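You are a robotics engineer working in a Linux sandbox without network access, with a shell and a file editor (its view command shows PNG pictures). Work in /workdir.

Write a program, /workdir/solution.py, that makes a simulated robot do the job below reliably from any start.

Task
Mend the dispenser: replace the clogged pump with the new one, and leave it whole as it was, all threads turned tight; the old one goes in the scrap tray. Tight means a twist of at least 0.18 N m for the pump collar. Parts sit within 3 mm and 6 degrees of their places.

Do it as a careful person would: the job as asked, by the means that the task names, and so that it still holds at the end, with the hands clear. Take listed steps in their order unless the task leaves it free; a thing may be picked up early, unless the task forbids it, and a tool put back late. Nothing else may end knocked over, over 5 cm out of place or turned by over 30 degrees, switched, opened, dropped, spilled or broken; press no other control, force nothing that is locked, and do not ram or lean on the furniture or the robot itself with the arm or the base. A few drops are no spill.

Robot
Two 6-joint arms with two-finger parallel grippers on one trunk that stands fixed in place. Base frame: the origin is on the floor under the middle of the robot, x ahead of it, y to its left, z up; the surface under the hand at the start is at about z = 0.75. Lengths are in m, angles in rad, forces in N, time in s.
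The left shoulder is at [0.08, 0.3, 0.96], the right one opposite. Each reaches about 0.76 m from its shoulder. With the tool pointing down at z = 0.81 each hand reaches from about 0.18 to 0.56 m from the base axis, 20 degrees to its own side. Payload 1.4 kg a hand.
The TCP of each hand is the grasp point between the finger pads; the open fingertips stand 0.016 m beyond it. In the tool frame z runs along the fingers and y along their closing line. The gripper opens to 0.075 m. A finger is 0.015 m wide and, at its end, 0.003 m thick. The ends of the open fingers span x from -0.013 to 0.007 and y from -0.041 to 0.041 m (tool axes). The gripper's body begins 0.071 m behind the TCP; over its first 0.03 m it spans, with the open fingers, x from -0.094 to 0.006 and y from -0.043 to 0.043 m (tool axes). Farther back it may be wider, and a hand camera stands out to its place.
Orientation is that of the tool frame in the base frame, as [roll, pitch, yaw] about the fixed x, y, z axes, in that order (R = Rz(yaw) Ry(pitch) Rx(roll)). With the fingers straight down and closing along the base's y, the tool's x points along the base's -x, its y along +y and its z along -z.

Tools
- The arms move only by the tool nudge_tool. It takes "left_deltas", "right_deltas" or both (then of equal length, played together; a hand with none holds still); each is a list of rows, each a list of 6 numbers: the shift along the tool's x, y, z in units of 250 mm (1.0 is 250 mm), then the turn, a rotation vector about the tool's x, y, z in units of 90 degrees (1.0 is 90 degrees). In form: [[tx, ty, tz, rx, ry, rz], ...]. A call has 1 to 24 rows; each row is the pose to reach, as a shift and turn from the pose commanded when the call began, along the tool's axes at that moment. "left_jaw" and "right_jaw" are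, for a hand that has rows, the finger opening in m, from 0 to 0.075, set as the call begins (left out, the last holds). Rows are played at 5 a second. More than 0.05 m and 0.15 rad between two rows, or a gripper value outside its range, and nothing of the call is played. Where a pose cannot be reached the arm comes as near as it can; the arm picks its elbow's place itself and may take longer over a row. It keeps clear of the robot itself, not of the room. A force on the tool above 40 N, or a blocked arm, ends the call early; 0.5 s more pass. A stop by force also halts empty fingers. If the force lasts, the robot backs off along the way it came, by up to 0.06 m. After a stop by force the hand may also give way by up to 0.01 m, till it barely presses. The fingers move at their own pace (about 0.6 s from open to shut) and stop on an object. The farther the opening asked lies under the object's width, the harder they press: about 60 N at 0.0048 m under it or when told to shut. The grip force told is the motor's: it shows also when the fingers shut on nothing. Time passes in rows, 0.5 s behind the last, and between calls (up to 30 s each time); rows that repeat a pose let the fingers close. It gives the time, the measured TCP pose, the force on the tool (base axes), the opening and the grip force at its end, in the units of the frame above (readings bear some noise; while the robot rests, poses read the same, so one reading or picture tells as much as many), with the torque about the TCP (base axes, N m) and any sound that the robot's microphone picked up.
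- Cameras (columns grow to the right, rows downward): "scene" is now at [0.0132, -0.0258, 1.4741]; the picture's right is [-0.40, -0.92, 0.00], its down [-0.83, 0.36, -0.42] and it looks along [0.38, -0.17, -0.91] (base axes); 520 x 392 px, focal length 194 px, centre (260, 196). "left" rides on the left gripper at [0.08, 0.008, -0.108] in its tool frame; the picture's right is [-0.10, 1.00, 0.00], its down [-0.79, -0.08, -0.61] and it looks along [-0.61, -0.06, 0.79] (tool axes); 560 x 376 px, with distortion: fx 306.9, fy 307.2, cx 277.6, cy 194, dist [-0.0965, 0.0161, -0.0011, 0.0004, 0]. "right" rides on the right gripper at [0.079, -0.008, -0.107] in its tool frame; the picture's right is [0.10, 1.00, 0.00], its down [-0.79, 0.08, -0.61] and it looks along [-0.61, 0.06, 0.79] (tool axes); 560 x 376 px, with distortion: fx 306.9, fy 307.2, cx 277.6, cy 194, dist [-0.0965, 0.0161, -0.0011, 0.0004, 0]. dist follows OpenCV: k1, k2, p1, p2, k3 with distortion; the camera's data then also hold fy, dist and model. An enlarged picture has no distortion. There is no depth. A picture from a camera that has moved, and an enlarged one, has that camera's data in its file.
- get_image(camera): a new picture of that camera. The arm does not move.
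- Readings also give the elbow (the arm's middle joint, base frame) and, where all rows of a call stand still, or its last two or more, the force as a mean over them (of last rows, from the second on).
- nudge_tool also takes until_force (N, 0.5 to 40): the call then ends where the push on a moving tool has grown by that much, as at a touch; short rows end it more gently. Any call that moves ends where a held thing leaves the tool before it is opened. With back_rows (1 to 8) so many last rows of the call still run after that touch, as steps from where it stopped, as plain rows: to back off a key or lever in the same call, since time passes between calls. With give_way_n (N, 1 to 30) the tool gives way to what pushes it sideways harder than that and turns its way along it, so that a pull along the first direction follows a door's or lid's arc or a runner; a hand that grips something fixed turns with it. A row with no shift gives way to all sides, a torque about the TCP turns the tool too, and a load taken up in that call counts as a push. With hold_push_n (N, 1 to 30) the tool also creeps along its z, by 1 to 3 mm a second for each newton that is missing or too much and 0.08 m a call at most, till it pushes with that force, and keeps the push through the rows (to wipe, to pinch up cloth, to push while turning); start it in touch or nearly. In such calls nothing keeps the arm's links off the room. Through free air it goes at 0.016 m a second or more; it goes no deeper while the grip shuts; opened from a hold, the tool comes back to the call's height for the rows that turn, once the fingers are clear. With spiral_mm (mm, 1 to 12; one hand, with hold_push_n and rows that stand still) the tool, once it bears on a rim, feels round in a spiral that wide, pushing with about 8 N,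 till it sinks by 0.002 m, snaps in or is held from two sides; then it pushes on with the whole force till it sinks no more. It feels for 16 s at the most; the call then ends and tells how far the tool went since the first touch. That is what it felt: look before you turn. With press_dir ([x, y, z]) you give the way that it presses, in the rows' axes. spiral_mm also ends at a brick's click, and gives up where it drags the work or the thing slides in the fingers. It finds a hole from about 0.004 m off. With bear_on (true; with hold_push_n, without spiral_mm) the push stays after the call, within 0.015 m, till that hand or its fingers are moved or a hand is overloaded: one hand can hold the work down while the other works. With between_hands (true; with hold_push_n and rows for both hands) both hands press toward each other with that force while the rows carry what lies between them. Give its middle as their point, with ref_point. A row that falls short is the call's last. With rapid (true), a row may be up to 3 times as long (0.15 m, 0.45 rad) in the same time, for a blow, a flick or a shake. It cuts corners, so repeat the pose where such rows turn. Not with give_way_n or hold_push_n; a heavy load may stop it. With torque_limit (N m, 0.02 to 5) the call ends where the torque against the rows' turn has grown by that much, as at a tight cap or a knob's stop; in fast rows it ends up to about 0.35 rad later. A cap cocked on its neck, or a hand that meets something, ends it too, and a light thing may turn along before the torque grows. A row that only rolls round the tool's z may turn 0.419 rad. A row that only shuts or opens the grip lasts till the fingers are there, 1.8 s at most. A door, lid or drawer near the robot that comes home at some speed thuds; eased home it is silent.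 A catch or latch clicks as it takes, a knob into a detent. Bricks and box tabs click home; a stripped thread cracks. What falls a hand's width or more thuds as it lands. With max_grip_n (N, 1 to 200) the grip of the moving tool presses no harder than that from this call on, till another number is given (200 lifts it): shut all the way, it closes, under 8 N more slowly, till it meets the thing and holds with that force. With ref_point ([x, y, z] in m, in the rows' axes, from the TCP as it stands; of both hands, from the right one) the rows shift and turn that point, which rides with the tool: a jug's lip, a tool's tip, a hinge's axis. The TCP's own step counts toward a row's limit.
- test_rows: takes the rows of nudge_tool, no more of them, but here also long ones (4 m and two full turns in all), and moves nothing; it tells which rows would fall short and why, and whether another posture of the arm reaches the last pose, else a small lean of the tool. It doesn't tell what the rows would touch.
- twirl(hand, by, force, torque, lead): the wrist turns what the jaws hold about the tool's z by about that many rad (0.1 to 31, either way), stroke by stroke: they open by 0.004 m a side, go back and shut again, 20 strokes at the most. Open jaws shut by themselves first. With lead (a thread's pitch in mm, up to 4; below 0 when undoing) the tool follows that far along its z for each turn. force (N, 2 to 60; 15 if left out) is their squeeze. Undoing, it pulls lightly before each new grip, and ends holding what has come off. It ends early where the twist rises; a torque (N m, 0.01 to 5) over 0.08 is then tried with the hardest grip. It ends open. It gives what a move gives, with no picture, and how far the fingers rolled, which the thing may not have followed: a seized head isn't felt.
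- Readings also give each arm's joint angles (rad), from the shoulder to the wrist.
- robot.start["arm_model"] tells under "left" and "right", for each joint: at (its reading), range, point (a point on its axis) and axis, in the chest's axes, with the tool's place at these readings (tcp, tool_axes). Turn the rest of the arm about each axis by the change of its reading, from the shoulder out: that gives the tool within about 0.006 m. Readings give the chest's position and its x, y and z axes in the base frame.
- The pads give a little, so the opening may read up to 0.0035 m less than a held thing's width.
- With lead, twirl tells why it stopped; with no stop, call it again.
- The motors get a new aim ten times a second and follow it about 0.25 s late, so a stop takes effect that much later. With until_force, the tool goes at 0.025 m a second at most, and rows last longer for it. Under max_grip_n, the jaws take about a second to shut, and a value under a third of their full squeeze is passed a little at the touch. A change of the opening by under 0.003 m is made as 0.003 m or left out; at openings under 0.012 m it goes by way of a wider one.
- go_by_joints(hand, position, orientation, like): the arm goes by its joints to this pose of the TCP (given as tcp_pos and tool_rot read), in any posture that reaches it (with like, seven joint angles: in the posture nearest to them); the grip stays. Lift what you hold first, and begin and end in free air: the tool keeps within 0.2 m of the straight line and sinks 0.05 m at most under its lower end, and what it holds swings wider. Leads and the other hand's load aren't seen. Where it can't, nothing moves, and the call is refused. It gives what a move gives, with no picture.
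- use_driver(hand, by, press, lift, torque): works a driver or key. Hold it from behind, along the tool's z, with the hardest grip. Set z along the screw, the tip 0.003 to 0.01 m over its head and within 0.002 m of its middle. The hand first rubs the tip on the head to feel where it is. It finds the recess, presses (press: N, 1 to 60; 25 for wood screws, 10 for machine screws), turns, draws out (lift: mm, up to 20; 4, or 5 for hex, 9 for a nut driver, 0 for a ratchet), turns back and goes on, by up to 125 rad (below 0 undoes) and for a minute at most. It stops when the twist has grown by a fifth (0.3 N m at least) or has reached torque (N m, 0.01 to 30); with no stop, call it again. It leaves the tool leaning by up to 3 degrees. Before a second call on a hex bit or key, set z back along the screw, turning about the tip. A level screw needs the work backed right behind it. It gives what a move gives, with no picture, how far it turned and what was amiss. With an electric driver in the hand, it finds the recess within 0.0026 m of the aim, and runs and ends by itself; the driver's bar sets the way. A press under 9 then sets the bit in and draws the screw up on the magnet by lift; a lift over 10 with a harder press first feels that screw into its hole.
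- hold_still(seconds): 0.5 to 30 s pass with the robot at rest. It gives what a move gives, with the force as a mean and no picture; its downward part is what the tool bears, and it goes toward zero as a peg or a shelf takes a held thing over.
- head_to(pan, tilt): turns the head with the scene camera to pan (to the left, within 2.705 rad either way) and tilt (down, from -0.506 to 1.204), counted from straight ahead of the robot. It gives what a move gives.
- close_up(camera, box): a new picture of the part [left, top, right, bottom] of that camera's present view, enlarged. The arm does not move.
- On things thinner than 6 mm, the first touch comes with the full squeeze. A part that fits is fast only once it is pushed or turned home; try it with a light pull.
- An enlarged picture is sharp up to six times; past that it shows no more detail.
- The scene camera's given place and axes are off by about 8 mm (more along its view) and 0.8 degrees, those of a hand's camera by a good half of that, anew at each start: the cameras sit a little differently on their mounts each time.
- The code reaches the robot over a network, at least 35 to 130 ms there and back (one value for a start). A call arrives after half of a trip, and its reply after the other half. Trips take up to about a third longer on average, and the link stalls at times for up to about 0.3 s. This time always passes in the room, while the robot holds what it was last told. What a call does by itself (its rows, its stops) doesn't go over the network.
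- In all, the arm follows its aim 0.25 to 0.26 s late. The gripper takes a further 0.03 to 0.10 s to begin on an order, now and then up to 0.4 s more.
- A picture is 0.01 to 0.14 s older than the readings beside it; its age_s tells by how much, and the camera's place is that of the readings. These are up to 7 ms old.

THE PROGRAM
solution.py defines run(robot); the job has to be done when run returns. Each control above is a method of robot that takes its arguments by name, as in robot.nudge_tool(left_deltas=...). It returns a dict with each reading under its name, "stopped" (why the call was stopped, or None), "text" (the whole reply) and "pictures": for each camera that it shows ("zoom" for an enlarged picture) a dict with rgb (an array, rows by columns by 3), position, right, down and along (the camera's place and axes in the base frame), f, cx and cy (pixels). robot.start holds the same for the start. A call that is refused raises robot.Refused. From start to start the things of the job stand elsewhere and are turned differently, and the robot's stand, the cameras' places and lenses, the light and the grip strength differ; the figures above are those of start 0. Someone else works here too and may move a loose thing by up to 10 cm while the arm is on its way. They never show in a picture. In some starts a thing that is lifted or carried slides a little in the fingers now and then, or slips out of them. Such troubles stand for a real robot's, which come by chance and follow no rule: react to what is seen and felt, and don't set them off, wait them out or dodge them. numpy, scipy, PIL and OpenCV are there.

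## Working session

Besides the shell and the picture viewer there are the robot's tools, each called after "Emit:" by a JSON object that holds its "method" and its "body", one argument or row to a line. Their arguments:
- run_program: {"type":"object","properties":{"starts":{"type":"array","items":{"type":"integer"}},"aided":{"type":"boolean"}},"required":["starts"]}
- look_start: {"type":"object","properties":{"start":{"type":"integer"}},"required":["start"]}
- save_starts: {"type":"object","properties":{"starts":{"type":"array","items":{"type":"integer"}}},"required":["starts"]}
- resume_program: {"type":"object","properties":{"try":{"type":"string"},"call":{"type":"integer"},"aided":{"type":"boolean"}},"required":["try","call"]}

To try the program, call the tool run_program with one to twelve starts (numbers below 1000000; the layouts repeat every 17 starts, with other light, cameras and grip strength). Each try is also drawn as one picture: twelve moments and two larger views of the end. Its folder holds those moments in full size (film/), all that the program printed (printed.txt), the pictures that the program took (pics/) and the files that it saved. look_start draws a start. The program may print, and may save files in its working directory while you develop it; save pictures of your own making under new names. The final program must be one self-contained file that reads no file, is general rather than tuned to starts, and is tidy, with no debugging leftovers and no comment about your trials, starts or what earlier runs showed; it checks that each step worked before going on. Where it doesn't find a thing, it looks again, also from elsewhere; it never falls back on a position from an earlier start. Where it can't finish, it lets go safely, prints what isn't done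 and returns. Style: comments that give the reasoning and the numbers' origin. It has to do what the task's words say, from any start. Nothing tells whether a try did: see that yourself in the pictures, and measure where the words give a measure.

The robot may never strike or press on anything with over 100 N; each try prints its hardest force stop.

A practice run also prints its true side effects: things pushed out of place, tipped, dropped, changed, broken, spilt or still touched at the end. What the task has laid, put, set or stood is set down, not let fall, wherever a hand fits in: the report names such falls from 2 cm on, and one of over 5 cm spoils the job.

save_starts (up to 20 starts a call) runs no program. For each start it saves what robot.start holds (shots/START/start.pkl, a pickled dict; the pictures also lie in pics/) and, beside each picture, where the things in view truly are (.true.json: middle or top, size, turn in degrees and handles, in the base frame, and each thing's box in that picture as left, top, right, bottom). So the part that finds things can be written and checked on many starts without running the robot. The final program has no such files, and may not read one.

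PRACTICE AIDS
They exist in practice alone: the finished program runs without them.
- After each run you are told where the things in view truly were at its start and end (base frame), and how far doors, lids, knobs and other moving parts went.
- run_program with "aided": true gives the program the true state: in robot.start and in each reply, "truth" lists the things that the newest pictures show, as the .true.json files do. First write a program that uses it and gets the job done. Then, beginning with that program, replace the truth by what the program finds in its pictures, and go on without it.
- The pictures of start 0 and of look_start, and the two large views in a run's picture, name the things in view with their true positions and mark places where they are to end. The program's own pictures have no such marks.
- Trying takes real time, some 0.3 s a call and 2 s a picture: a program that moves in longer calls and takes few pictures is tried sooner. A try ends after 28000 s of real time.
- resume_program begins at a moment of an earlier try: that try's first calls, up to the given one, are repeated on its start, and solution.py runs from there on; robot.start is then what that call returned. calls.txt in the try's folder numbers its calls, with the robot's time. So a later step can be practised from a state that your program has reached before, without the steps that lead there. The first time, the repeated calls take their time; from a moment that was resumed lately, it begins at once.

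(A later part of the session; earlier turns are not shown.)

```bash
cd /workdir && ls -la . dev src runs && wc -l src/* dev/*
```

```text
.:
total 1612
drwxr-xr-x  8 agent agent    4096 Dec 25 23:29 .
drwxr-xr-x 22 root  root     4096 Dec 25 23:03 ..
drwxr-xr-x  2 agent agent    4096 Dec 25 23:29 dev
-rw-r--r--  1 agent agent 1601453 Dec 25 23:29 m.png
-rw-r--r--  1 agent agent     667 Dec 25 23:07 mont.py
drwxr-xr-x  2 agent agent    4096 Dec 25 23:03 pics
drwxr-xr-x  8 agent agent    4096 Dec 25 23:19 runs
drwxr-xr-x 19 agent agent    4096 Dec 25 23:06 shots
-rw-r--r--  1 agent agent    6225 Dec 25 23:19 solution.py
drwxr-xr-x  2 agent agent    4096 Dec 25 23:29 src
drwxr-xr-x  3 agent agent    4096 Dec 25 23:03 start0

dev:
total 260
drwxr-xr-x 2 agent agent  4096 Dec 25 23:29 .
drwxr-xr-x 8 agent agent  4096 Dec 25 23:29 ..
-rw-r--r-- 1 agent agent 75738 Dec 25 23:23 006_start1.pkl
-rw-r--r-- 1 agent agent 74968 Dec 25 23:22 006_start6.pkl
-rw-r--r-- 1 agent agent   274 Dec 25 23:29 L.py
-rw-r--r-- 1 agent agent   873 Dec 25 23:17 X.pkl
-rw-r--r-- 1 agent agent  1870 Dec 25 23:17 a1.py
-rw-r--r-- 1 agent agent   584 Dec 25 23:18 a2.py
-rw-r--r-- 1 agent agent  1921 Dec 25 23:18 a3.py
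-rw-r--r-- 1 agent agent  2009 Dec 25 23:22 a4.py
-rw-r--r-- 1 agent agent  1510 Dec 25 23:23 a5.py
-rw-r--r-- 1 agent agent  1321 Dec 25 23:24 a6.py
-rw-r--r-- 1 agent agent   934 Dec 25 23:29 b1.py
-rw-r--r-- 1 agent agent  3416 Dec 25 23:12 base.py
-rw-r--r-- 1 agent agent  1336 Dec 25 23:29 dbg.py
-rw-r--r-- 1 agent agent  1117 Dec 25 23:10 e1.py
-rw-r--r-- 1 agent agent  1161 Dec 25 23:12 e2.py
-rw-r--r-- 1 agent agent  1228 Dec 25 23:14 e3.py
-rw-r--r-- 1 agent agent  1136 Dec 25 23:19 e4.py
-rw-r--r-- 1 agent agent  1673 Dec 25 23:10 kin.py
-rw-r--r-- 1 agent agent   242 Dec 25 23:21 lib.py
-rw-r--r-- 1 agent agent  1583 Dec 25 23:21 models.py
-rw-r--r-- 1 agent agent  3106 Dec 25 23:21 o6.txt
-rw-r--r-- 1 agent agent  2272 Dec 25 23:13 ov.py
-rw-r--r-- 1 agent agent   621 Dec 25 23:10 reach.py
-rw-r--r-- 1 agent agent 12365 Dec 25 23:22 vis.py

runs:
total 32
drwxr-xr-x 8 agent agent 4096 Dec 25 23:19 .
drwxr-xr-x 8 agent agent 4096 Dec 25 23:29 ..
drwxr-xr-x 4 agent agent 4096 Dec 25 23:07 002_start1
drwxr-xr-x 4 agent agent 4096 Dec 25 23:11 003_start1
drwxr-xr-x 4 agent agent 4096 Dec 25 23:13 004_start1
drwxr-xr-x 4 agent agent 4096 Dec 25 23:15 005_start1
drwxr-xr-x 4 agent agent 4096 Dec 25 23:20 006_start1
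drwxr-xr-x 4 agent agent 4096 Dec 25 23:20 006_start6

src:
total 44
drwxr-xr-x 2 agent agent  4096 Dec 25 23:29 .
drwxr-xr-x 8 agent agent  4096 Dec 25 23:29 ..
-rw-r--r-- 1 agent agent  3867 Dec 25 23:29 10_geometry.py
-rw-r--r-- 1 agent agent  4531 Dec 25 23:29 20_shapes.py
-rw-r--r-- 1 agent agent 13170 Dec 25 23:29 30_vision.py
-rw-r--r-- 1 agent agent  7939 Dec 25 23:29 40_world.py
   137 src/10_geometry.py
    93 src/20_shapes.py
   242 src/30_vision.py
   173 src/40_world.py
   816 dev/006_start1.pkl
   821 dev/006_start6.pkl
     4 dev/L.py
     3 dev/X.pkl
    38 dev/a1.py
     8 dev/a2.py
    35 dev/a3.py
    29 dev/a4.py
    23 dev/a5.py
    18 dev/a6.py
    15 dev/b1.py
    63 dev/base.py
    21 dev/dbg.py
    23 dev/e1.py
    21 dev/e2.py
    23 dev/e3.py
    18 dev/e4.py
    38 dev/kin.py
     4 dev/lib.py
    25 dev/models.py
    33 dev/o6.txt
    36 dev/ov.py
    15 dev/reach.py
   201 dev/vis.py
  2976 total
```

```bash
cd /workdir && cat src/10_geometry.py src/20_shapes.py
```

```text
import cv2
import numpy as np
from scipy.spatial import ConvexHull
from scipy.spatial.transform import Rotation

MM = 0.001
DEG = np.pi / 180
UP = np.array([0.0, 0.0, 1.0])
TABLE_Z = 0.75
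HANDS = ("left", "right")


class Trouble(Exception):
    """A step did not work and could not be made to."""


# ---------------------------------------------------------------- geometry

def rotation(vector):
    return cv2.Rodrigues(np.asarray(vector, float))[0]


def rotation_vector(R):
    return Rotation.from_matrix(R).as_rotvec()


def frame(R=np.eye(3), p=(0, 0, 0)):
    T = np.eye(4)
    T[:3, :3], T[:3, 3] = R, p
    return T


def shift(x=0.0, y=0.0, z=0.0):
    return frame(p=(x, y, z))


def spin(angle):
    return frame(rotation(angle * UP))


def twist(x):
    """The frame shifted by x[:3] and turned by the rotation vector x[3:]."""
    return frame(rotation(x[3:6]), x[:3])


def untwist(T):
    return np.r_[T[:3, 3], rotation_vector(T[:3, :3])]


def inv(T):
    return frame(T[:3, :3].T, -T[:3, :3].T @ T[:3, 3])


def apply(T, points):
    return np.asarray(points) @ T[:3, :3].T + T[:3, 3]


def norm(v):
    return np.linalg.norm(v, axis=-1)


def wrap(angle, period=2 * np.pi):
    return (angle + period / 2) % period - period / 2


def square_up(M):
    """The rotation nearest to axes that were told with few digits."""
    u, _, vt = np.linalg.svd(M)
    return u @ vt


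def toward(angle):
    return np.array([np.cos(angle), np.sin(angle), 0.0])


def bearing(v):
    return np.arctan2(v[1], v[0])


def yaw_of(T):
    return bearing(T[:3, 0])


def tilt_of(T):
    return np.arccos(np.clip(T[2, 2], -1, 1))


def standing(xy, yaw=0.0, z=TABLE_Z):
    return frame(rotation(yaw * UP), (xy[0], xy[1], z))


def tool(position, heading, lean=0.0):
    """Fingers down, their tips then swung by `lean` toward `heading`.

    They close across the heading, and the camera is behind them."""
    R = rotation(heading * UP) @ rotation([0, -lean, 0]) @ np.diag([-1.0, 1.0, -1.0])
    return frame(R, position)


class Chain:
    """One arm's six joints, from the model in robot.start."""

    JOINTS = [0, 1, 3, 4, 5, 6]  # the third of the seven that are told is fixed

    def __init__(self, model, chest):
        pick = lambda key: np.array(model[key], float)[self.JOINTS]
        self.zero, self.limits = pick("at"), pick("range")
        self.points = pick("point") + chest
        self.axes = pick("axis") / norm(pick("axis"))[:, None]
        self.tcp = frame(square_up(np.array(model["tool_axes"]).T), np.array(model["tcp"]) + chest)
        self.base = self.points[0]

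    def forward(self, q):
        """Tool frame, joint places and the Jacobian about the TCP."""
        T, points, axes = np.eye(4), [], []
        for point, axis, turn in zip(self.points, self.axes, q - self.zero):
            points.append(apply(T, point))
            axes.append(T[:3, :3] @ axis)
            R = rotation(axis * turn)
            T = T @ frame(R, point - R @ point)
        T, points, axes = T @ self.tcp, np.array(points), np.array(axes)
        return T, points, np.vstack([np.cross(axes, T[:3, 3] - points).T, axes.T])

    def solve(self, goal, q=None):
        """Joint angles for a tool frame, and by how much (m) they miss it."""
        q = np.array(self.zero if q is None else q)
        lever = np.repeat([1, 0.2], 3)  # turns count at about the hand's length
        for _ in range(40):
            T, _, J = self.forward(q)
            miss = lever * np.r_[goal[:3, 3] - T[:3, 3], rotation_vector(goal[:3, :3] @ T[:3, :3].T)]
            J = lever[:, None] * J
            step = np.linalg.solve(J.T @ J + 1e-4 * np.eye(6), J.T @ miss)
            last, q = q, np.clip(q + step * min(1, 0.4 / (np.abs(step).max() + 1e-9)), *self.limits.T)
            if np.abs(q - last).max() < 5e-4:
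                break
        return q, norm(miss)


# ------------------------------------------------------------------ shapes
# Every thing is a few convex solids. Sizes are in mm, measured in enlarged
# pictures; z runs up from each thing's own foot.

class Solid:
    """The convex hull of some rings of points.

    colour: what its inside looks like (see likeness); creases: rings that show
    as an edge also within the outline; clear: it hides nothing; weight: how
    far its edges are trusted (0: it only hides others)."""

    def __init__(self, rings, colour=None, creases=(), clear=False, weight=1.0):
        self.points = np.concatenate(rings)
        self.colour, self.clear, self.weight = colour, clear, weight
        ends = np.cumsum([0] + [len(r) for r in rings])
        self.loops = [np.arange(ends[k], ends[k + 1]) for k in creases]
        faces = ConvexHull(self.points).equations
        self.faces = faces[np.unique(faces.round(4), axis=0, return_index=True)[1]]
        self.middle = self.points.mean(0)
        self.radius = norm(self.points - self.middle).max()

    def hides(self, eye, points, margin):
        """Which points it hides from the eye, when shrunk by the margin."""
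        rays = points - eye
        near = norm(np.cross(rays, self.middle - eye)) < (self.radius + abs(margin)) * norm(rays)
        slope = rays[near] @ self.faces[:, :3].T
        with np.errstate(divide="ignore", invalid="ignore"):
            t = -(self.faces[:, :3] @ eye + self.faces[:, 3] + margin) / slope
        enter = np.where(slope < 0, t, 0).max(1, initial=0)
        near[near] = enter < np.where(slope > 0, t, 1).min(1, initial=1)
        return near


def ring(z, half_x, half_y, radius, n=8):
    """A level rectangle with rounded corners, or a circle."""
    if radius >= half_x:
        angle = (np.arange(4 * n) + 0.5) * np.pi / 2 / n
    else:
        angle = (np.linspace(0, np.pi / 2, n) + np.arange(4)[:, None] * np.pi / 2).ravel()
    x = np.repeat([1, -1, -1, 1], n) * (half_x - radius) + radius * np.cos(angle)
    y = np.repeat([1, 1, -1, -1], n) * (half_y - radius) + radius * np.sin(angle)
    return np.c_[x, y, np.full(4 * n, z)] * MM


def lathe(*profile, **looks):
    """A round solid from (z, radius) pairs."""
    return Solid([ring(z, r, r, r, 10) for z, r in profile], **looks)


def slab(*profile, **looks):
    """A solid from (z, half x, half y, corner radius) sections."""
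    return Solid([ring(*section) for section in profile], **looks)


def box(xs, ys, zs, **looks):
    corners = [(xs[0], ys[0]), (xs[1], ys[0]), (xs[1], ys[1]), (xs[0], ys[1])]
    return Solid([np.array([(x, y, z) for x, y in corners]) * MM for z in zs], **looks)


def finger(side):
    """A finger in the tool frame at zero opening: (z, inner y, outer y, back x)."""
    sections = ((16, 0, 3.05, -4.8), (-9.9, 0.58, 7.6, -27.5), (-48, 1.73, 23.5, -54), (-63, 2, 25, -80))
    rings = [np.array([(6, y0, z), (6, y1, z), (x, min(y1, y0 + 3), z), (x, y0, z)]) * [MM, side * MM, MM]
             for z, y0, y1, x in sections]
    return [Solid(rings[k:k + 2], "black") for k in range(3)]


def pump(colour):
    return [lathe((0, 2.5), (78, 2.5), colour=colour), lathe((72, 8.2), (100, 8.2), colour=colour),
            lathe((100, 13.5), (103, 13.5), colour=colour, creases=[1]), lathe((103, 6.7), (116, 6.7), colour=colour),
            lathe((116, 4.3), (136, 4.1), colour=colour)]


FINGERS = {side: finger(side) for side in (-1, 1)}
PALM = [box((-94, 6), (-75, 75), (-100, -63)), box((-80, -8), (-36, 36), (-190, -100)),
        box((55, 115), (-35, 35), (-145, -113))]
SHAPES = {
    "bottle": [slab((0, 27, 27, 7.3), (2, 29, 29, 9.3), (91.8, 29, 29, 9.3), (95, 27.2, 27.2, 27.2), colour="teal"),
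               box((-21.6, 21.6), (-29.3, -29.2), (23.4, 69.1)),
               lathe((95, 23.9), (102, 23.9), weight=0.3), lathe((102, 14), (121, 14), weight=0.3)],
    "cover": [lathe((0, 27), (78, 27), clear=True, creases=[1], weight=0.5)],
    "head": [lathe((0, 11), (22, 11)), box((-3.5, 3.5), (-19, -10), (13, 20))],
    "collar": [lathe((0, 19.3), (21, 19.3), weight=0.5)],
    "old pump": pump(None),
    "new pump": pump(None),
    "spares": [slab((0, 51.4, 51.4, 8), (14.5, 55, 55, 10), colour="green"),
               box((-20, 20), (-20, 20), (3, 86), weight=0.3)],
    "scrap": [slab((0, 91.7, 56.7, 8), (17, 95, 60, 10), (18, 94.5, 59.5, 10), colour="red")],
}
# Height of each part's foot over the bottle's foot in the whole dispenser.
SEAT = {"old pump": 0.021, "new pump": 0.021, "collar": 0.107, "head": 0.143, "cover": 0.095}
```

```bash
cd /workdir && cat src/30_vision.py src/40_world.py
```

```text
# ------------------------------------------------------------------ vision
# Things are found by laying their outlines on the edges in a picture.

def soft(x):
    return 1 / (1 + np.exp(-np.clip(x, -30, 30)))


def likeness(colour, rgb):
    """0 to 1. Ratios of channels are used as they hold in light and in shadow."""
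    r, g, b = np.moveaxis(rgb + 4.0, -1, 0)
    rg, gb = np.log(r / g), np.log(g / b)
    if colour == "teal":
        return soft((-rg - 0.12) / 0.06) * soft((0.42 - gb) / 0.06)
    if colour == "green":
        return soft((-rg - 0.15) / 0.06) * soft((gb - 0.4) / 0.06)
    if colour == "red":
        return soft((rg - 0.75) / 0.08) * soft((0.55 - gb) / 0.08)
    if colour == "wood":
        return soft((rg - 0.1) / 0.04) * soft((0.8 - rg) / 0.05) * soft((gb - 0.65) / 0.08)
    return soft((85 - r) / 10) * soft((0.6 - gb) / 0.1)  # black


class View:
    """A picture without distortion, and the camera frame that was told with it."""

    def __init__(self, picture):
        rgb = np.ascontiguousarray(picture["rgb"])
        self.f = picture["f"]
        self.centre = np.array([picture["cx"], picture["cy"]]) - 0.5  # told from the pixel's corner
        self.size = np.array(rgb.shape[1::-1])
        if "dist" in picture:
            matrix = lambda fy: np.array([[self.f, 0, self.centre[0]], [0, fy, self.centre[1]], [0, 0, 1]])
            maps = cv2.initUndistortRectifyMap(matrix(picture["fy"]), np.array(picture["dist"], float), None,
                                               matrix(self.f), rgb.shape[1::-1], cv2.CV_32FC1)
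            rgb = cv2.remap(rgb, *maps, cv2.INTER_CUBIC, borderMode=cv2.BORDER_REPLICATE)
        self.rgb = rgb
        self.smooth = cv2.GaussianBlur(rgb.astype(np.float32), (0, 0), 0.7)
        self.told = frame(square_up(np.c_[picture["right"], picture["down"], picture["along"]]), picture["position"])
        self.half = cv2.GaussianBlur(cv2.resize(rgb, None, fx=0.5, fy=0.5, interpolation=cv2.INTER_AREA)
                                     .astype(np.float32), (0, 0), 0.6)
        self.slopes = [cv2.Sobel(self.half, -1, *d) / 8 / (self.half.mean(2, keepdims=True) + 25)
                       for d in ((1, 0), (0, 1))]
        self.maps = {}

    def pixels(self, points):
        return self.centre + self.f * points[..., :2] / np.maximum(points[..., 2:], 1e-3)

    def holds(self, pixels, margin=2):
        return ((pixels >= margin) & (pixels < self.size - 1 - margin)).all(-1)

    def colours(self, pixels):
        pixels = pixels.astype(np.float32)
        return cv2.remap(self.smooth, pixels[..., 0], pixels[..., 1], cv2.INTER_LINEAR,
                         borderMode=cv2.BORDER_REPLICATE)

    def edge_map(self, colour, way):
        """At half size: how well an edge with its outward normal at way * 22.5 degrees suits each pixel."""
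        way = way if colour else way % 8
        if (colour, way) not in self.maps:
            (gx, gy), (c, s, _) = self.slopes, toward(way * np.pi / 8)
            edge = np.maximum(norm(c * gx + s * gy) - 1.2 * norm(c * gy - s * gx), 0)
            edge = edge / (edge + 0.05)
            if colour:
                if colour not in self.maps:
                    self.maps[colour] = likeness(colour, self.half).astype(np.float32)
                beside = lambda k: cv2.warpAffine(self.maps[colour], np.float32([[1, 0, -k * c], [0, 1, -k * s]]),
                                                  edge.shape[::-1], borderMode=cv2.BORDER_REPLICATE)
                edge = 1.5 * edge * (0.15 + 0.85 * beside(-1.5)) * (1 - 0.7 * beside(1.5))
            edge = cv2.GaussianBlur(cv2.dilate(edge.astype(np.float32), np.ones((2, 2), np.uint8)), (0, 0), 0.7)
            self.maps[colour, way] = edge - 0.6 * cv2.blur(edge, (13, 13))  # clutter counts for less
        return self.maps[colour, way]


def outline(view, solid, T, gap):
    """Points of a solid's outline and creases, `gap` pixels apart: (points, normals, is crease)."""
    corners = apply(T, solid.points)
    found = [(np.zeros((0, 3)), np.zeros((0, 2)), np.zeros(0, bool))]
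    if corners[:, 2].min() > 0.01:
        pixels = view.pixels(corners)
        hull = cv2.convexHull(pixels.astype(np.float32), returnPoints=False)[:, 0]
        for loop in [hull] + solid.loops:
            i, j = loop, np.roll(loop, -1)
            side = pixels[j] - pixels[i]
            length = norm(side) * (loop is hull or ~(np.isin(i, hull) & np.isin(j, hull)))
            run = np.r_[0, np.cumsum(length)]
            at = np.arange(gap / 2, run[-1], max(gap, run[-1] / 400))
            k = np.searchsorted(run, at, side="right") - 1
            t = (at - run[k]) / length[k]
            t = (t * corners[i[k], 2] / (t * corners[i[k], 2] + (1 - t) * corners[j[k], 2]))[:, None]
            normals = side[k, ::-1] * [1, -1] / length[k, None]
            normals *= np.sign((normals * (pixels[i[k]] - pixels[loop].mean(0))).sum(1))[:, None]
            found.append((solid.points[i[k]] * (1 - t) + solid.points[j[k]] * t, normals,
                          np.full(len(k), loop is not hull)))
    return [np.concatenate(column) for column in zip(*found)]


class Marks:
    """The outline points that can be seen of all things, with the frames (camera axes) as given.

    bodies: {name: solids}; screens: (solid, frame) pairs that only hide."""

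    def __init__(self, view, bodies, frames, screens, gap=5, border=2):
        self.view, rows = view, []
        for name, solids in bodies.items():
            for solid in solids:
                if solid.weight:
                    points, normals, crease = outline(view, solid, frames[name], gap)
                    seen = view.holds(view.pixels(apply(frames[name], points)), border)
                    rows += [(name, solid, *row) for row in zip(points[seen], normals[seen], crease[seen])]
        column = lambda k, *shape: np.array([row[k] for row in rows]).reshape(len(rows), *shape)
        self.owner, self.solid, self.crease = column(0), column(1), column(4).astype(bool)
        self.points, self.normals = column(2, 3), column(3, 2)
        placed, seen = self.placed(frames), np.ones(len(rows), bool)
        hiders = [(solid, frames[name]) for name in bodies for solid in bodies[name] if not solid.clear]
        # An outline must not hide itself, and the hands' shapes are known only to 2 mm.
        for k, (solid, T) in enumerate(hiders + screens):
            margin = -2 * MM if k >= len(hiders) else 0.3 * MM
            seen[seen] = ~solid.hides(inv(T)[:3, 3], apply(inv(T), placed[seen]), margin)
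        for key in ("owner", "solid", "crease", "points", "normals"):
            setattr(self, key, getattr(self, key)[seen])
        self.weight = np.array([solid.weight for solid in self.solid])
        self.colour = np.array([None if c else s.colour for s, c in zip(self.solid, self.crease)], object)

    def placed(self, frames):
        placed = np.zeros_like(self.points)
        for name in np.unique(self.owner):
            placed[self.owner == name] = apply(frames[name], self.points[self.owner == name])
        return placed

    def pixels(self, frames):
        return self.view.pixels(self.placed(frames))

    def edges(self, frames, reach):
        """The likeliest edge along each normal: its pixel, and its strength from 0 to 1."""
        start, normals = self.pixels(frames), self.normals[:, None]
        steps = np.arange(-reach - 4.0, reach + 5)
        line = start[:, None] + steps[:, None] * normals
        rgb = np.mean([self.view.colours(line + k * normals[..., ::-1] * [-1, 1]) for k in (-1.5, 0, 1.5)], 0)
        slope = norm(rgb[:, 4:-2] - rgb[:, 2:-4])
        score = slope / (slope + 0.1 * (rgb[:, 3:-3].mean(2) + 25))
        for colour in set(self.colour) - {None}:
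            like = likeness(colour, rgb[self.colour == colour])
            score[self.colour == colour] *= (0.05 + 0.95 * like[:, :-6]) * (1 - 0.6 * like[:, 6:])
        peak = np.pad((slope[:, 1:-1] >= slope[:, :-2]) & (slope[:, 1:-1] > slope[:, 2:]), ((0, 0), (1, 1)))
        score, steps = score * peak * self.view.holds(line[:, 3:-3]), steps[3:-3]
        k = np.clip((score * np.exp(-0.5 * (steps / reach) ** 2)).argmax(1), 1, len(steps) - 2)
        before, at, after = (slope[np.arange(len(k)), k + d] for d in (-1, 0, 1))
        offset = steps[k] + np.clip(0.5 * (before - after) / np.minimum(before - 2 * at + after, -1e-6), -1, 1)
        return start + offset[:, None] * self.normals, score[np.arange(len(k)), k]


def slopes(function, x):
    """A function's value and its Jacobian."""
    value = function(x)
    return value, np.stack([(function(x + 1e-4 * e) - value) / 1e-4 for e in np.eye(len(x))], -1)


class Fit:
    """Lays bodies on a picture's edges.

    scene(z) gives the bodies' frames and the screens, in camera axes; z is
    scaled so that what was known before the picture is 0 +- 1."""

    def __init__(self, view, bodies, scene, z, reaches=(6, 4, 3, 2)):
        self.z, self.covariance, self.score = z, np.eye(len(z)), -np.inf
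        self.share, self.count = dict.fromkeys(bodies, 0.0), dict.fromkeys(bodies, 0)
        for reach in reaches:
            frames, screens = scene(z)
            marks = Marks(view, bodies, frames, screens)
            if len(marks.points) < 8:
                return
            edges, strength = marks.edges(frames, reach)
            miss, J = slopes(lambda z: ((marks.pixels(scene(z)[0]) - edges) * marks.normals).sum(1), z)
            step = np.zeros(len(z))
            # Ever tighter robust weights let stray edges drop out. Neighbouring
            # points err together, so each counts as good to about two pixels.
            for width in np.maximum(reach / np.array([1, 2, 3, 3, 3]), 0.7):
                weight = strength ** 2 * marks.weight / (1 + ((miss + J @ step) / width) ** 2) ** 2 / (1 + width) ** 2
                information = J.T @ (J * weight[:, None]) + np.eye(len(z))
                step = -np.linalg.solve(information, J.T @ (weight * miss) + z)
            z = z + step
        good = (np.abs(miss + J @ step) < 1.3) & (strength > 0.25)
        self.z, self.covariance, self.marks, self.good = z, np.linalg.inv(information), marks, good
        self.score = (good * strength * marks.weight).sum() - 0.5 * z @ z
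        for name in np.unique(marks.owner):
            mine = marks.owner == name
            self.share[name], self.count[name] = np.average(good[mine], weights=marks.weight[mine]), mine.sum()


def guesses(view, bodies, scene, z, keep=3):
    """Starts for a Fit: the outlines slid, scaled and turned as far as z's doubt allows."""
    frames, screens = scene(z)
    marks = Marks(view, bodies, frames, screens, gap=6, border=-30)
    if len(marks.points) < 8:
        return []
    start, J = slopes(lambda z: marks.pixels(scene(z)[0]), z)
    middle = start.mean(0)
    arms = start - middle
    reach = int(np.clip(1.6 * norm(J.mean(0)).max(), 2, 90))  # 3.2 sigma, in half-size pixels
    size = np.sqrt((arms ** 2).sum(1).mean())
    ranges = []
    for field in (arms, arms[:, ::-1] * [-1, 1]):  # growing, turning; steps move the outline by 3 pixels
        sigma = norm(np.einsum("ni,nik->k", field, J)) / (arms ** 2).sum()
        n = min(int(2.5 * sigma * size / 3 + 0.5), 3)
        ranges.append(np.arange(-n, n + 1) * max(3 / size, 2.5 * sigma / 3.5))
    pad, padded, maps = 3 * reach + 40, {}, []
    for colour, normal in zip(marks.colour, marks.normals):
        key = colour, int(round(bearing(normal) / (np.pi / 8))) % 16
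        if key not in padded:
            padded[key] = np.pad(view.edge_map(*key), pad)
        maps.append(padded[key])
    peaks = []
    for grow in ranges[0]:
        for turn in ranges[1]:
            moved = start + grow * arms + turn * arms[:, ::-1] * [-1, 1]
            votes = np.zeros((2 * reach + 1, 2 * reach + 1), np.float32)
            for edge, weight, (i, j) in zip(maps, marks.weight, np.round(moved / 2 + 0.25).astype(int) + pad):
                patch = edge[max(j - reach, 0):j + reach + 1, max(i - reach, 0):i + reach + 1]
                if patch.shape == votes.shape:
                    votes += weight * patch
            for _ in range(2):
                j, i = np.unravel_index(votes.argmax(), votes.shape)
                peaks.append((votes[j, i], moved + 2 * np.array([i - reach, j - reach])))
                votes[max(j - 3, 0):j + 4, max(i - 3, 0):i + 4] = -np.inf
    goals, starts = [], []
    for _, goal in sorted(peaks, key=lambda peak: -peak[0]):
        if len(goals) < keep and all(norm(goal - other).mean() > 6 for other in goals):
            goals.append(goal)
            guess, weight = z, 2 / len(goal)
            for _ in range(2):
                miss, J = slopes(lambda z: (marks.pixels(scene(z)[0]) - goal).ravel(), guess)
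                guess = guess - np.linalg.solve(weight * J.T @ J + np.eye(len(z)), weight * J.T @ miss + guess)
            starts.append(guess)
    return starts


def best_fit(view, bodies, scene, n):
    zero = np.zeros(n)
    fits = [Fit(view, bodies, scene, z) for z in [zero] + guesses(view, bodies, scene, zero)]
    return max(fits, key=lambda fit: fit.score)


# ------------------------------------------------------------------- world

def doubt(xy, z, tilt, yaw):
    """Standard deviations of a frame, from mm and degrees."""
    return np.array([xy * MM, xy * MM, z * MM, tilt * DEG, tilt * DEG, yaw * DEG])


class World:
    """A Kalman filter over where the hands, cameras and things truly are.

    The hands lie up to 20 mm and 7 degrees from their readings. That error is
    kept as joint offsets, sag under the arm's weight, an offset of the tool and
    a small rest that holds only near the present posture. Each thing hangs on
    a parent (the room, a hand or another thing). Every picture improves all."""

    ARM_DOUBT = np.r_[np.array([0.8, 2.5, 2.5, 3, 1.5, 2.2]) * DEG, np.array([0.15, 0.15, 0.5, 1]) * DEG,
                      doubt(2.5, 5, 0.7, 0.7)]
    REST_DOUBT = doubt(1.5, 1.5, 0.45, 0.45)

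    def __init__(self, start):
        chest = np.array(start["chest position"])
        self.chains = {h: Chain(start["arm_model"][h], chest) for h in HANDS}
        self.x, self.P, self.slots = np.zeros(0), np.zeros((0, 0)), {}
        self.things, self.mounts, self.readings, self.q, self.levers = {}, {}, start, {}, {}
        self.reset("scene", np.r_[8 * MM, 8 * MM, 15 * MM, [0.8 * DEG] * 3])  # as the task gives it
        self.scene_told = View(start["pictures"]["scene"]).told
        for hand in HANDS:
            self.reset(hand, self.ARM_DOUBT)
            self.reset(hand + " rest", self.REST_DOUBT)
        self.note(start)

    def reset(self, slot, sigma):
        if slot not in self.slots:
            self.slots[slot] = len(self.x) + np.arange(len(sigma))
            self.x, self.P = np.pad(self.x, (0, len(sigma))), np.pad(self.P, (0, len(sigma)))
        k = self.slots[slot]
        self.x[k], self.P[k], self.P[:, k] = 0, 0, 0
        self.P[k, k] = sigma ** 2

    def loosen(self, slot, sigma):
        k = self.slots[slot]
        self.P[k, k] += sigma ** 2

    def note(self, reply):
        """Takes in new readings. The rest of a hand's error fades as its joints move on."""
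        if "left_tcp_pos" not in reply:
            return
        self.readings = reply
        for hand in HANDS:
            q = np.array(reply[hand + "_joint angles"])[Chain.JOINTS]
            travel = norm(q - self.q.get(hand, q))
            if travel > 0.004:  # more than the readings' noise
                keep, k = np.exp(-travel / 1.5 - 0.02), self.slots[hand + " rest"]
                self.x[k] *= keep
                self.P[k] *= keep
                self.P[:, k] *= keep
                self.loosen(hand + " rest", self.REST_DOUBT * np.sqrt(1 - keep ** 2))
            self.q[hand], self.levers[hand] = q, self.lever(hand, q)

    def lever(self, hand, q):
        """How the arm's error terms shift and turn the tool (base axes) in a posture."""
        T, points, J = self.chains[hand].forward(q)
        # Rough link masses (kg), their middles and the joint that carries each.
        links = ((1.4, points[1:3].mean(0), 1), (1.0, points[2:4].mean(0), 2), (0.7, points[4], 3),
                 (0.8, apply(T, [-0.035, 0, -0.1]), 5))
        load = [sum(9.8 * mass * np.cross(middle - points[j], -UP) @ J[3:, j] for mass, middle, k in links if k >= j)
                for j in range(1, 5)]
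        return np.hstack([J, J[:, 1:5] * load, np.kron(np.eye(2), T[:3, :3])])

    def read_pose(self, hand):
        roll, pitch, yaw = self.readings[hand + "_tool_rot"]
        R = rotation([0, 0, yaw]) @ rotation([0, pitch, 0]) @ rotation([roll, 0, 0])
        return frame(R, self.readings[hand + "_tcp_pos"])

    def width(self, hand):
        return self.readings[hand + "_width"]

    def pose(self, name, x=None):
        """The true frame of a hand or a thing."""
        x = self.x if x is None else x
        if name is None:
            return np.eye(4)
        if name in HANDS:
            error = self.levers[name] @ x[self.slots[name]] + x[self.slots[name + " rest"]]
            T = self.read_pose(name)
            return frame(rotation(error[3:]) @ T[:3, :3], T[:3, 3] + error[:3])
        parent, T = self.things[name]
        return self.pose(parent, x) @ T @ twist(x[self.slots[name]])

    def place(self, name):
        return self.pose(name)[:3, 3]

    def between(self, parent, name):
        return inv(self.pose(parent)) @ self.pose(name)

    def camera(self, name, x=None):
        x = self.x if x is None else x
        if name == "scene":
            return self.scene_told @ twist(x[self.slots["scene"]])
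        return self.pose(name, x) @ self.mounts[name]

    def as_read(self, hand, goal):
        """What the readings will say when the hand truly is at the goal."""
        q, _ = self.chains[hand].solve(goal, self.q[hand])
        for _ in range(2):
            keep = np.exp(-norm(q - self.q[hand]) / 1.5)
            error = self.lever(hand, q) @ self.x[self.slots[hand]] + keep * self.x[self.slots[hand + " rest"]]
            read = frame(rotation(-error[3:]) @ goal[:3, :3], goal[:3, 3] - error[:3])
            q, _ = self.chains[hand].solve(read, q)
        return read

    def put(self, name, parent, T, sigma):
        """Hangs a thing on a parent, at T in the parent's frame."""
        self.things[name] = parent, T
        self.reset(name, sigma)

    def parent(self, name):
        return self.things[name][0]

    def family(self, name):
        """A thing and all that sits on it."""
        return [name] + [n for child in self.things if self.parent(child) == name for n in self.family(child)]

    def finger_frames(self, hand, T):
        return {side: T @ shift(y=side * self.width(hand) / 2) for side in FINGERS}

    def fit_mount(self, hand, view):
        """Where a hand's camera sits, from the fingers that it sees. Returns the share of their outline found."""
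        mount = inv(self.read_pose(hand)) @ view.told
        sigma = doubt(5, 6, 0.45, 0.45)  # as the task gives it

        def scene(z):
            T = inv(mount @ twist(sigma * z))
            return self.finger_frames(hand, T), [(PALM[0], T)]

        fit = best_fit(view, FINGERS, scene, 6)
        self.mounts[hand] = mount @ twist(sigma * fit.z)
        return min(fit.share.values())

    def match(self, camera, view, names):
        """Fits the named things to a picture; everything else only hides them.

        Returns the fit, and how its z changes the state."""
        if camera == "scene":
            self.scene_told = view.told
        others = [n for n in self.things if n not in names]
        eye = inv(self.camera(camera))
        fixed = [(solid, eye @ self.pose(n)) for n in others for solid in SHAPES[n] if not solid.clear]
        for hand in HANDS:
            T = eye @ self.pose(hand)
            fixed += [(solid, T) for solid in (PALM[:1] if hand == camera else PALM)]
            fixed += [(solid, F) for side, F in self.finger_frames(hand, T).items() for solid in FINGERS[side]]

        def frames(x):
            eye = inv(self.camera(camera, x))
            return {name: eye @ self.pose(name, x) for name in names}

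        # Only those few directions of the state matter that move the things in this picture.
        values, vectors = np.linalg.eigh(self.P)
        root = vectors * np.sqrt(np.maximum(values, 0))
        now = frames(self.x)
        moves = lambda x: np.concatenate([untwist(inv(now[n]) @ T) * np.repeat([1, 0.05], 3)
                                          for n, T in frames(x).items()])
        _, sizes, ways = np.linalg.svd(slopes(moves, self.x)[1] @ root, full_matrices=False)
        basis = root @ ways[sizes > min(0.03 * MM, sizes[0] / 2)].T
        scene = lambda z: (frames(self.x + basis @ z), fixed)
        return best_fit(view, {n: SHAPES[n] for n in names}, scene, basis.shape[1]), basis

    def accept(self, fit, basis):
        self.x = self.x + basis @ fit.z
        self.P = self.P - basis @ (np.eye(len(fit.z)) - fit.covariance) @ basis.T
```

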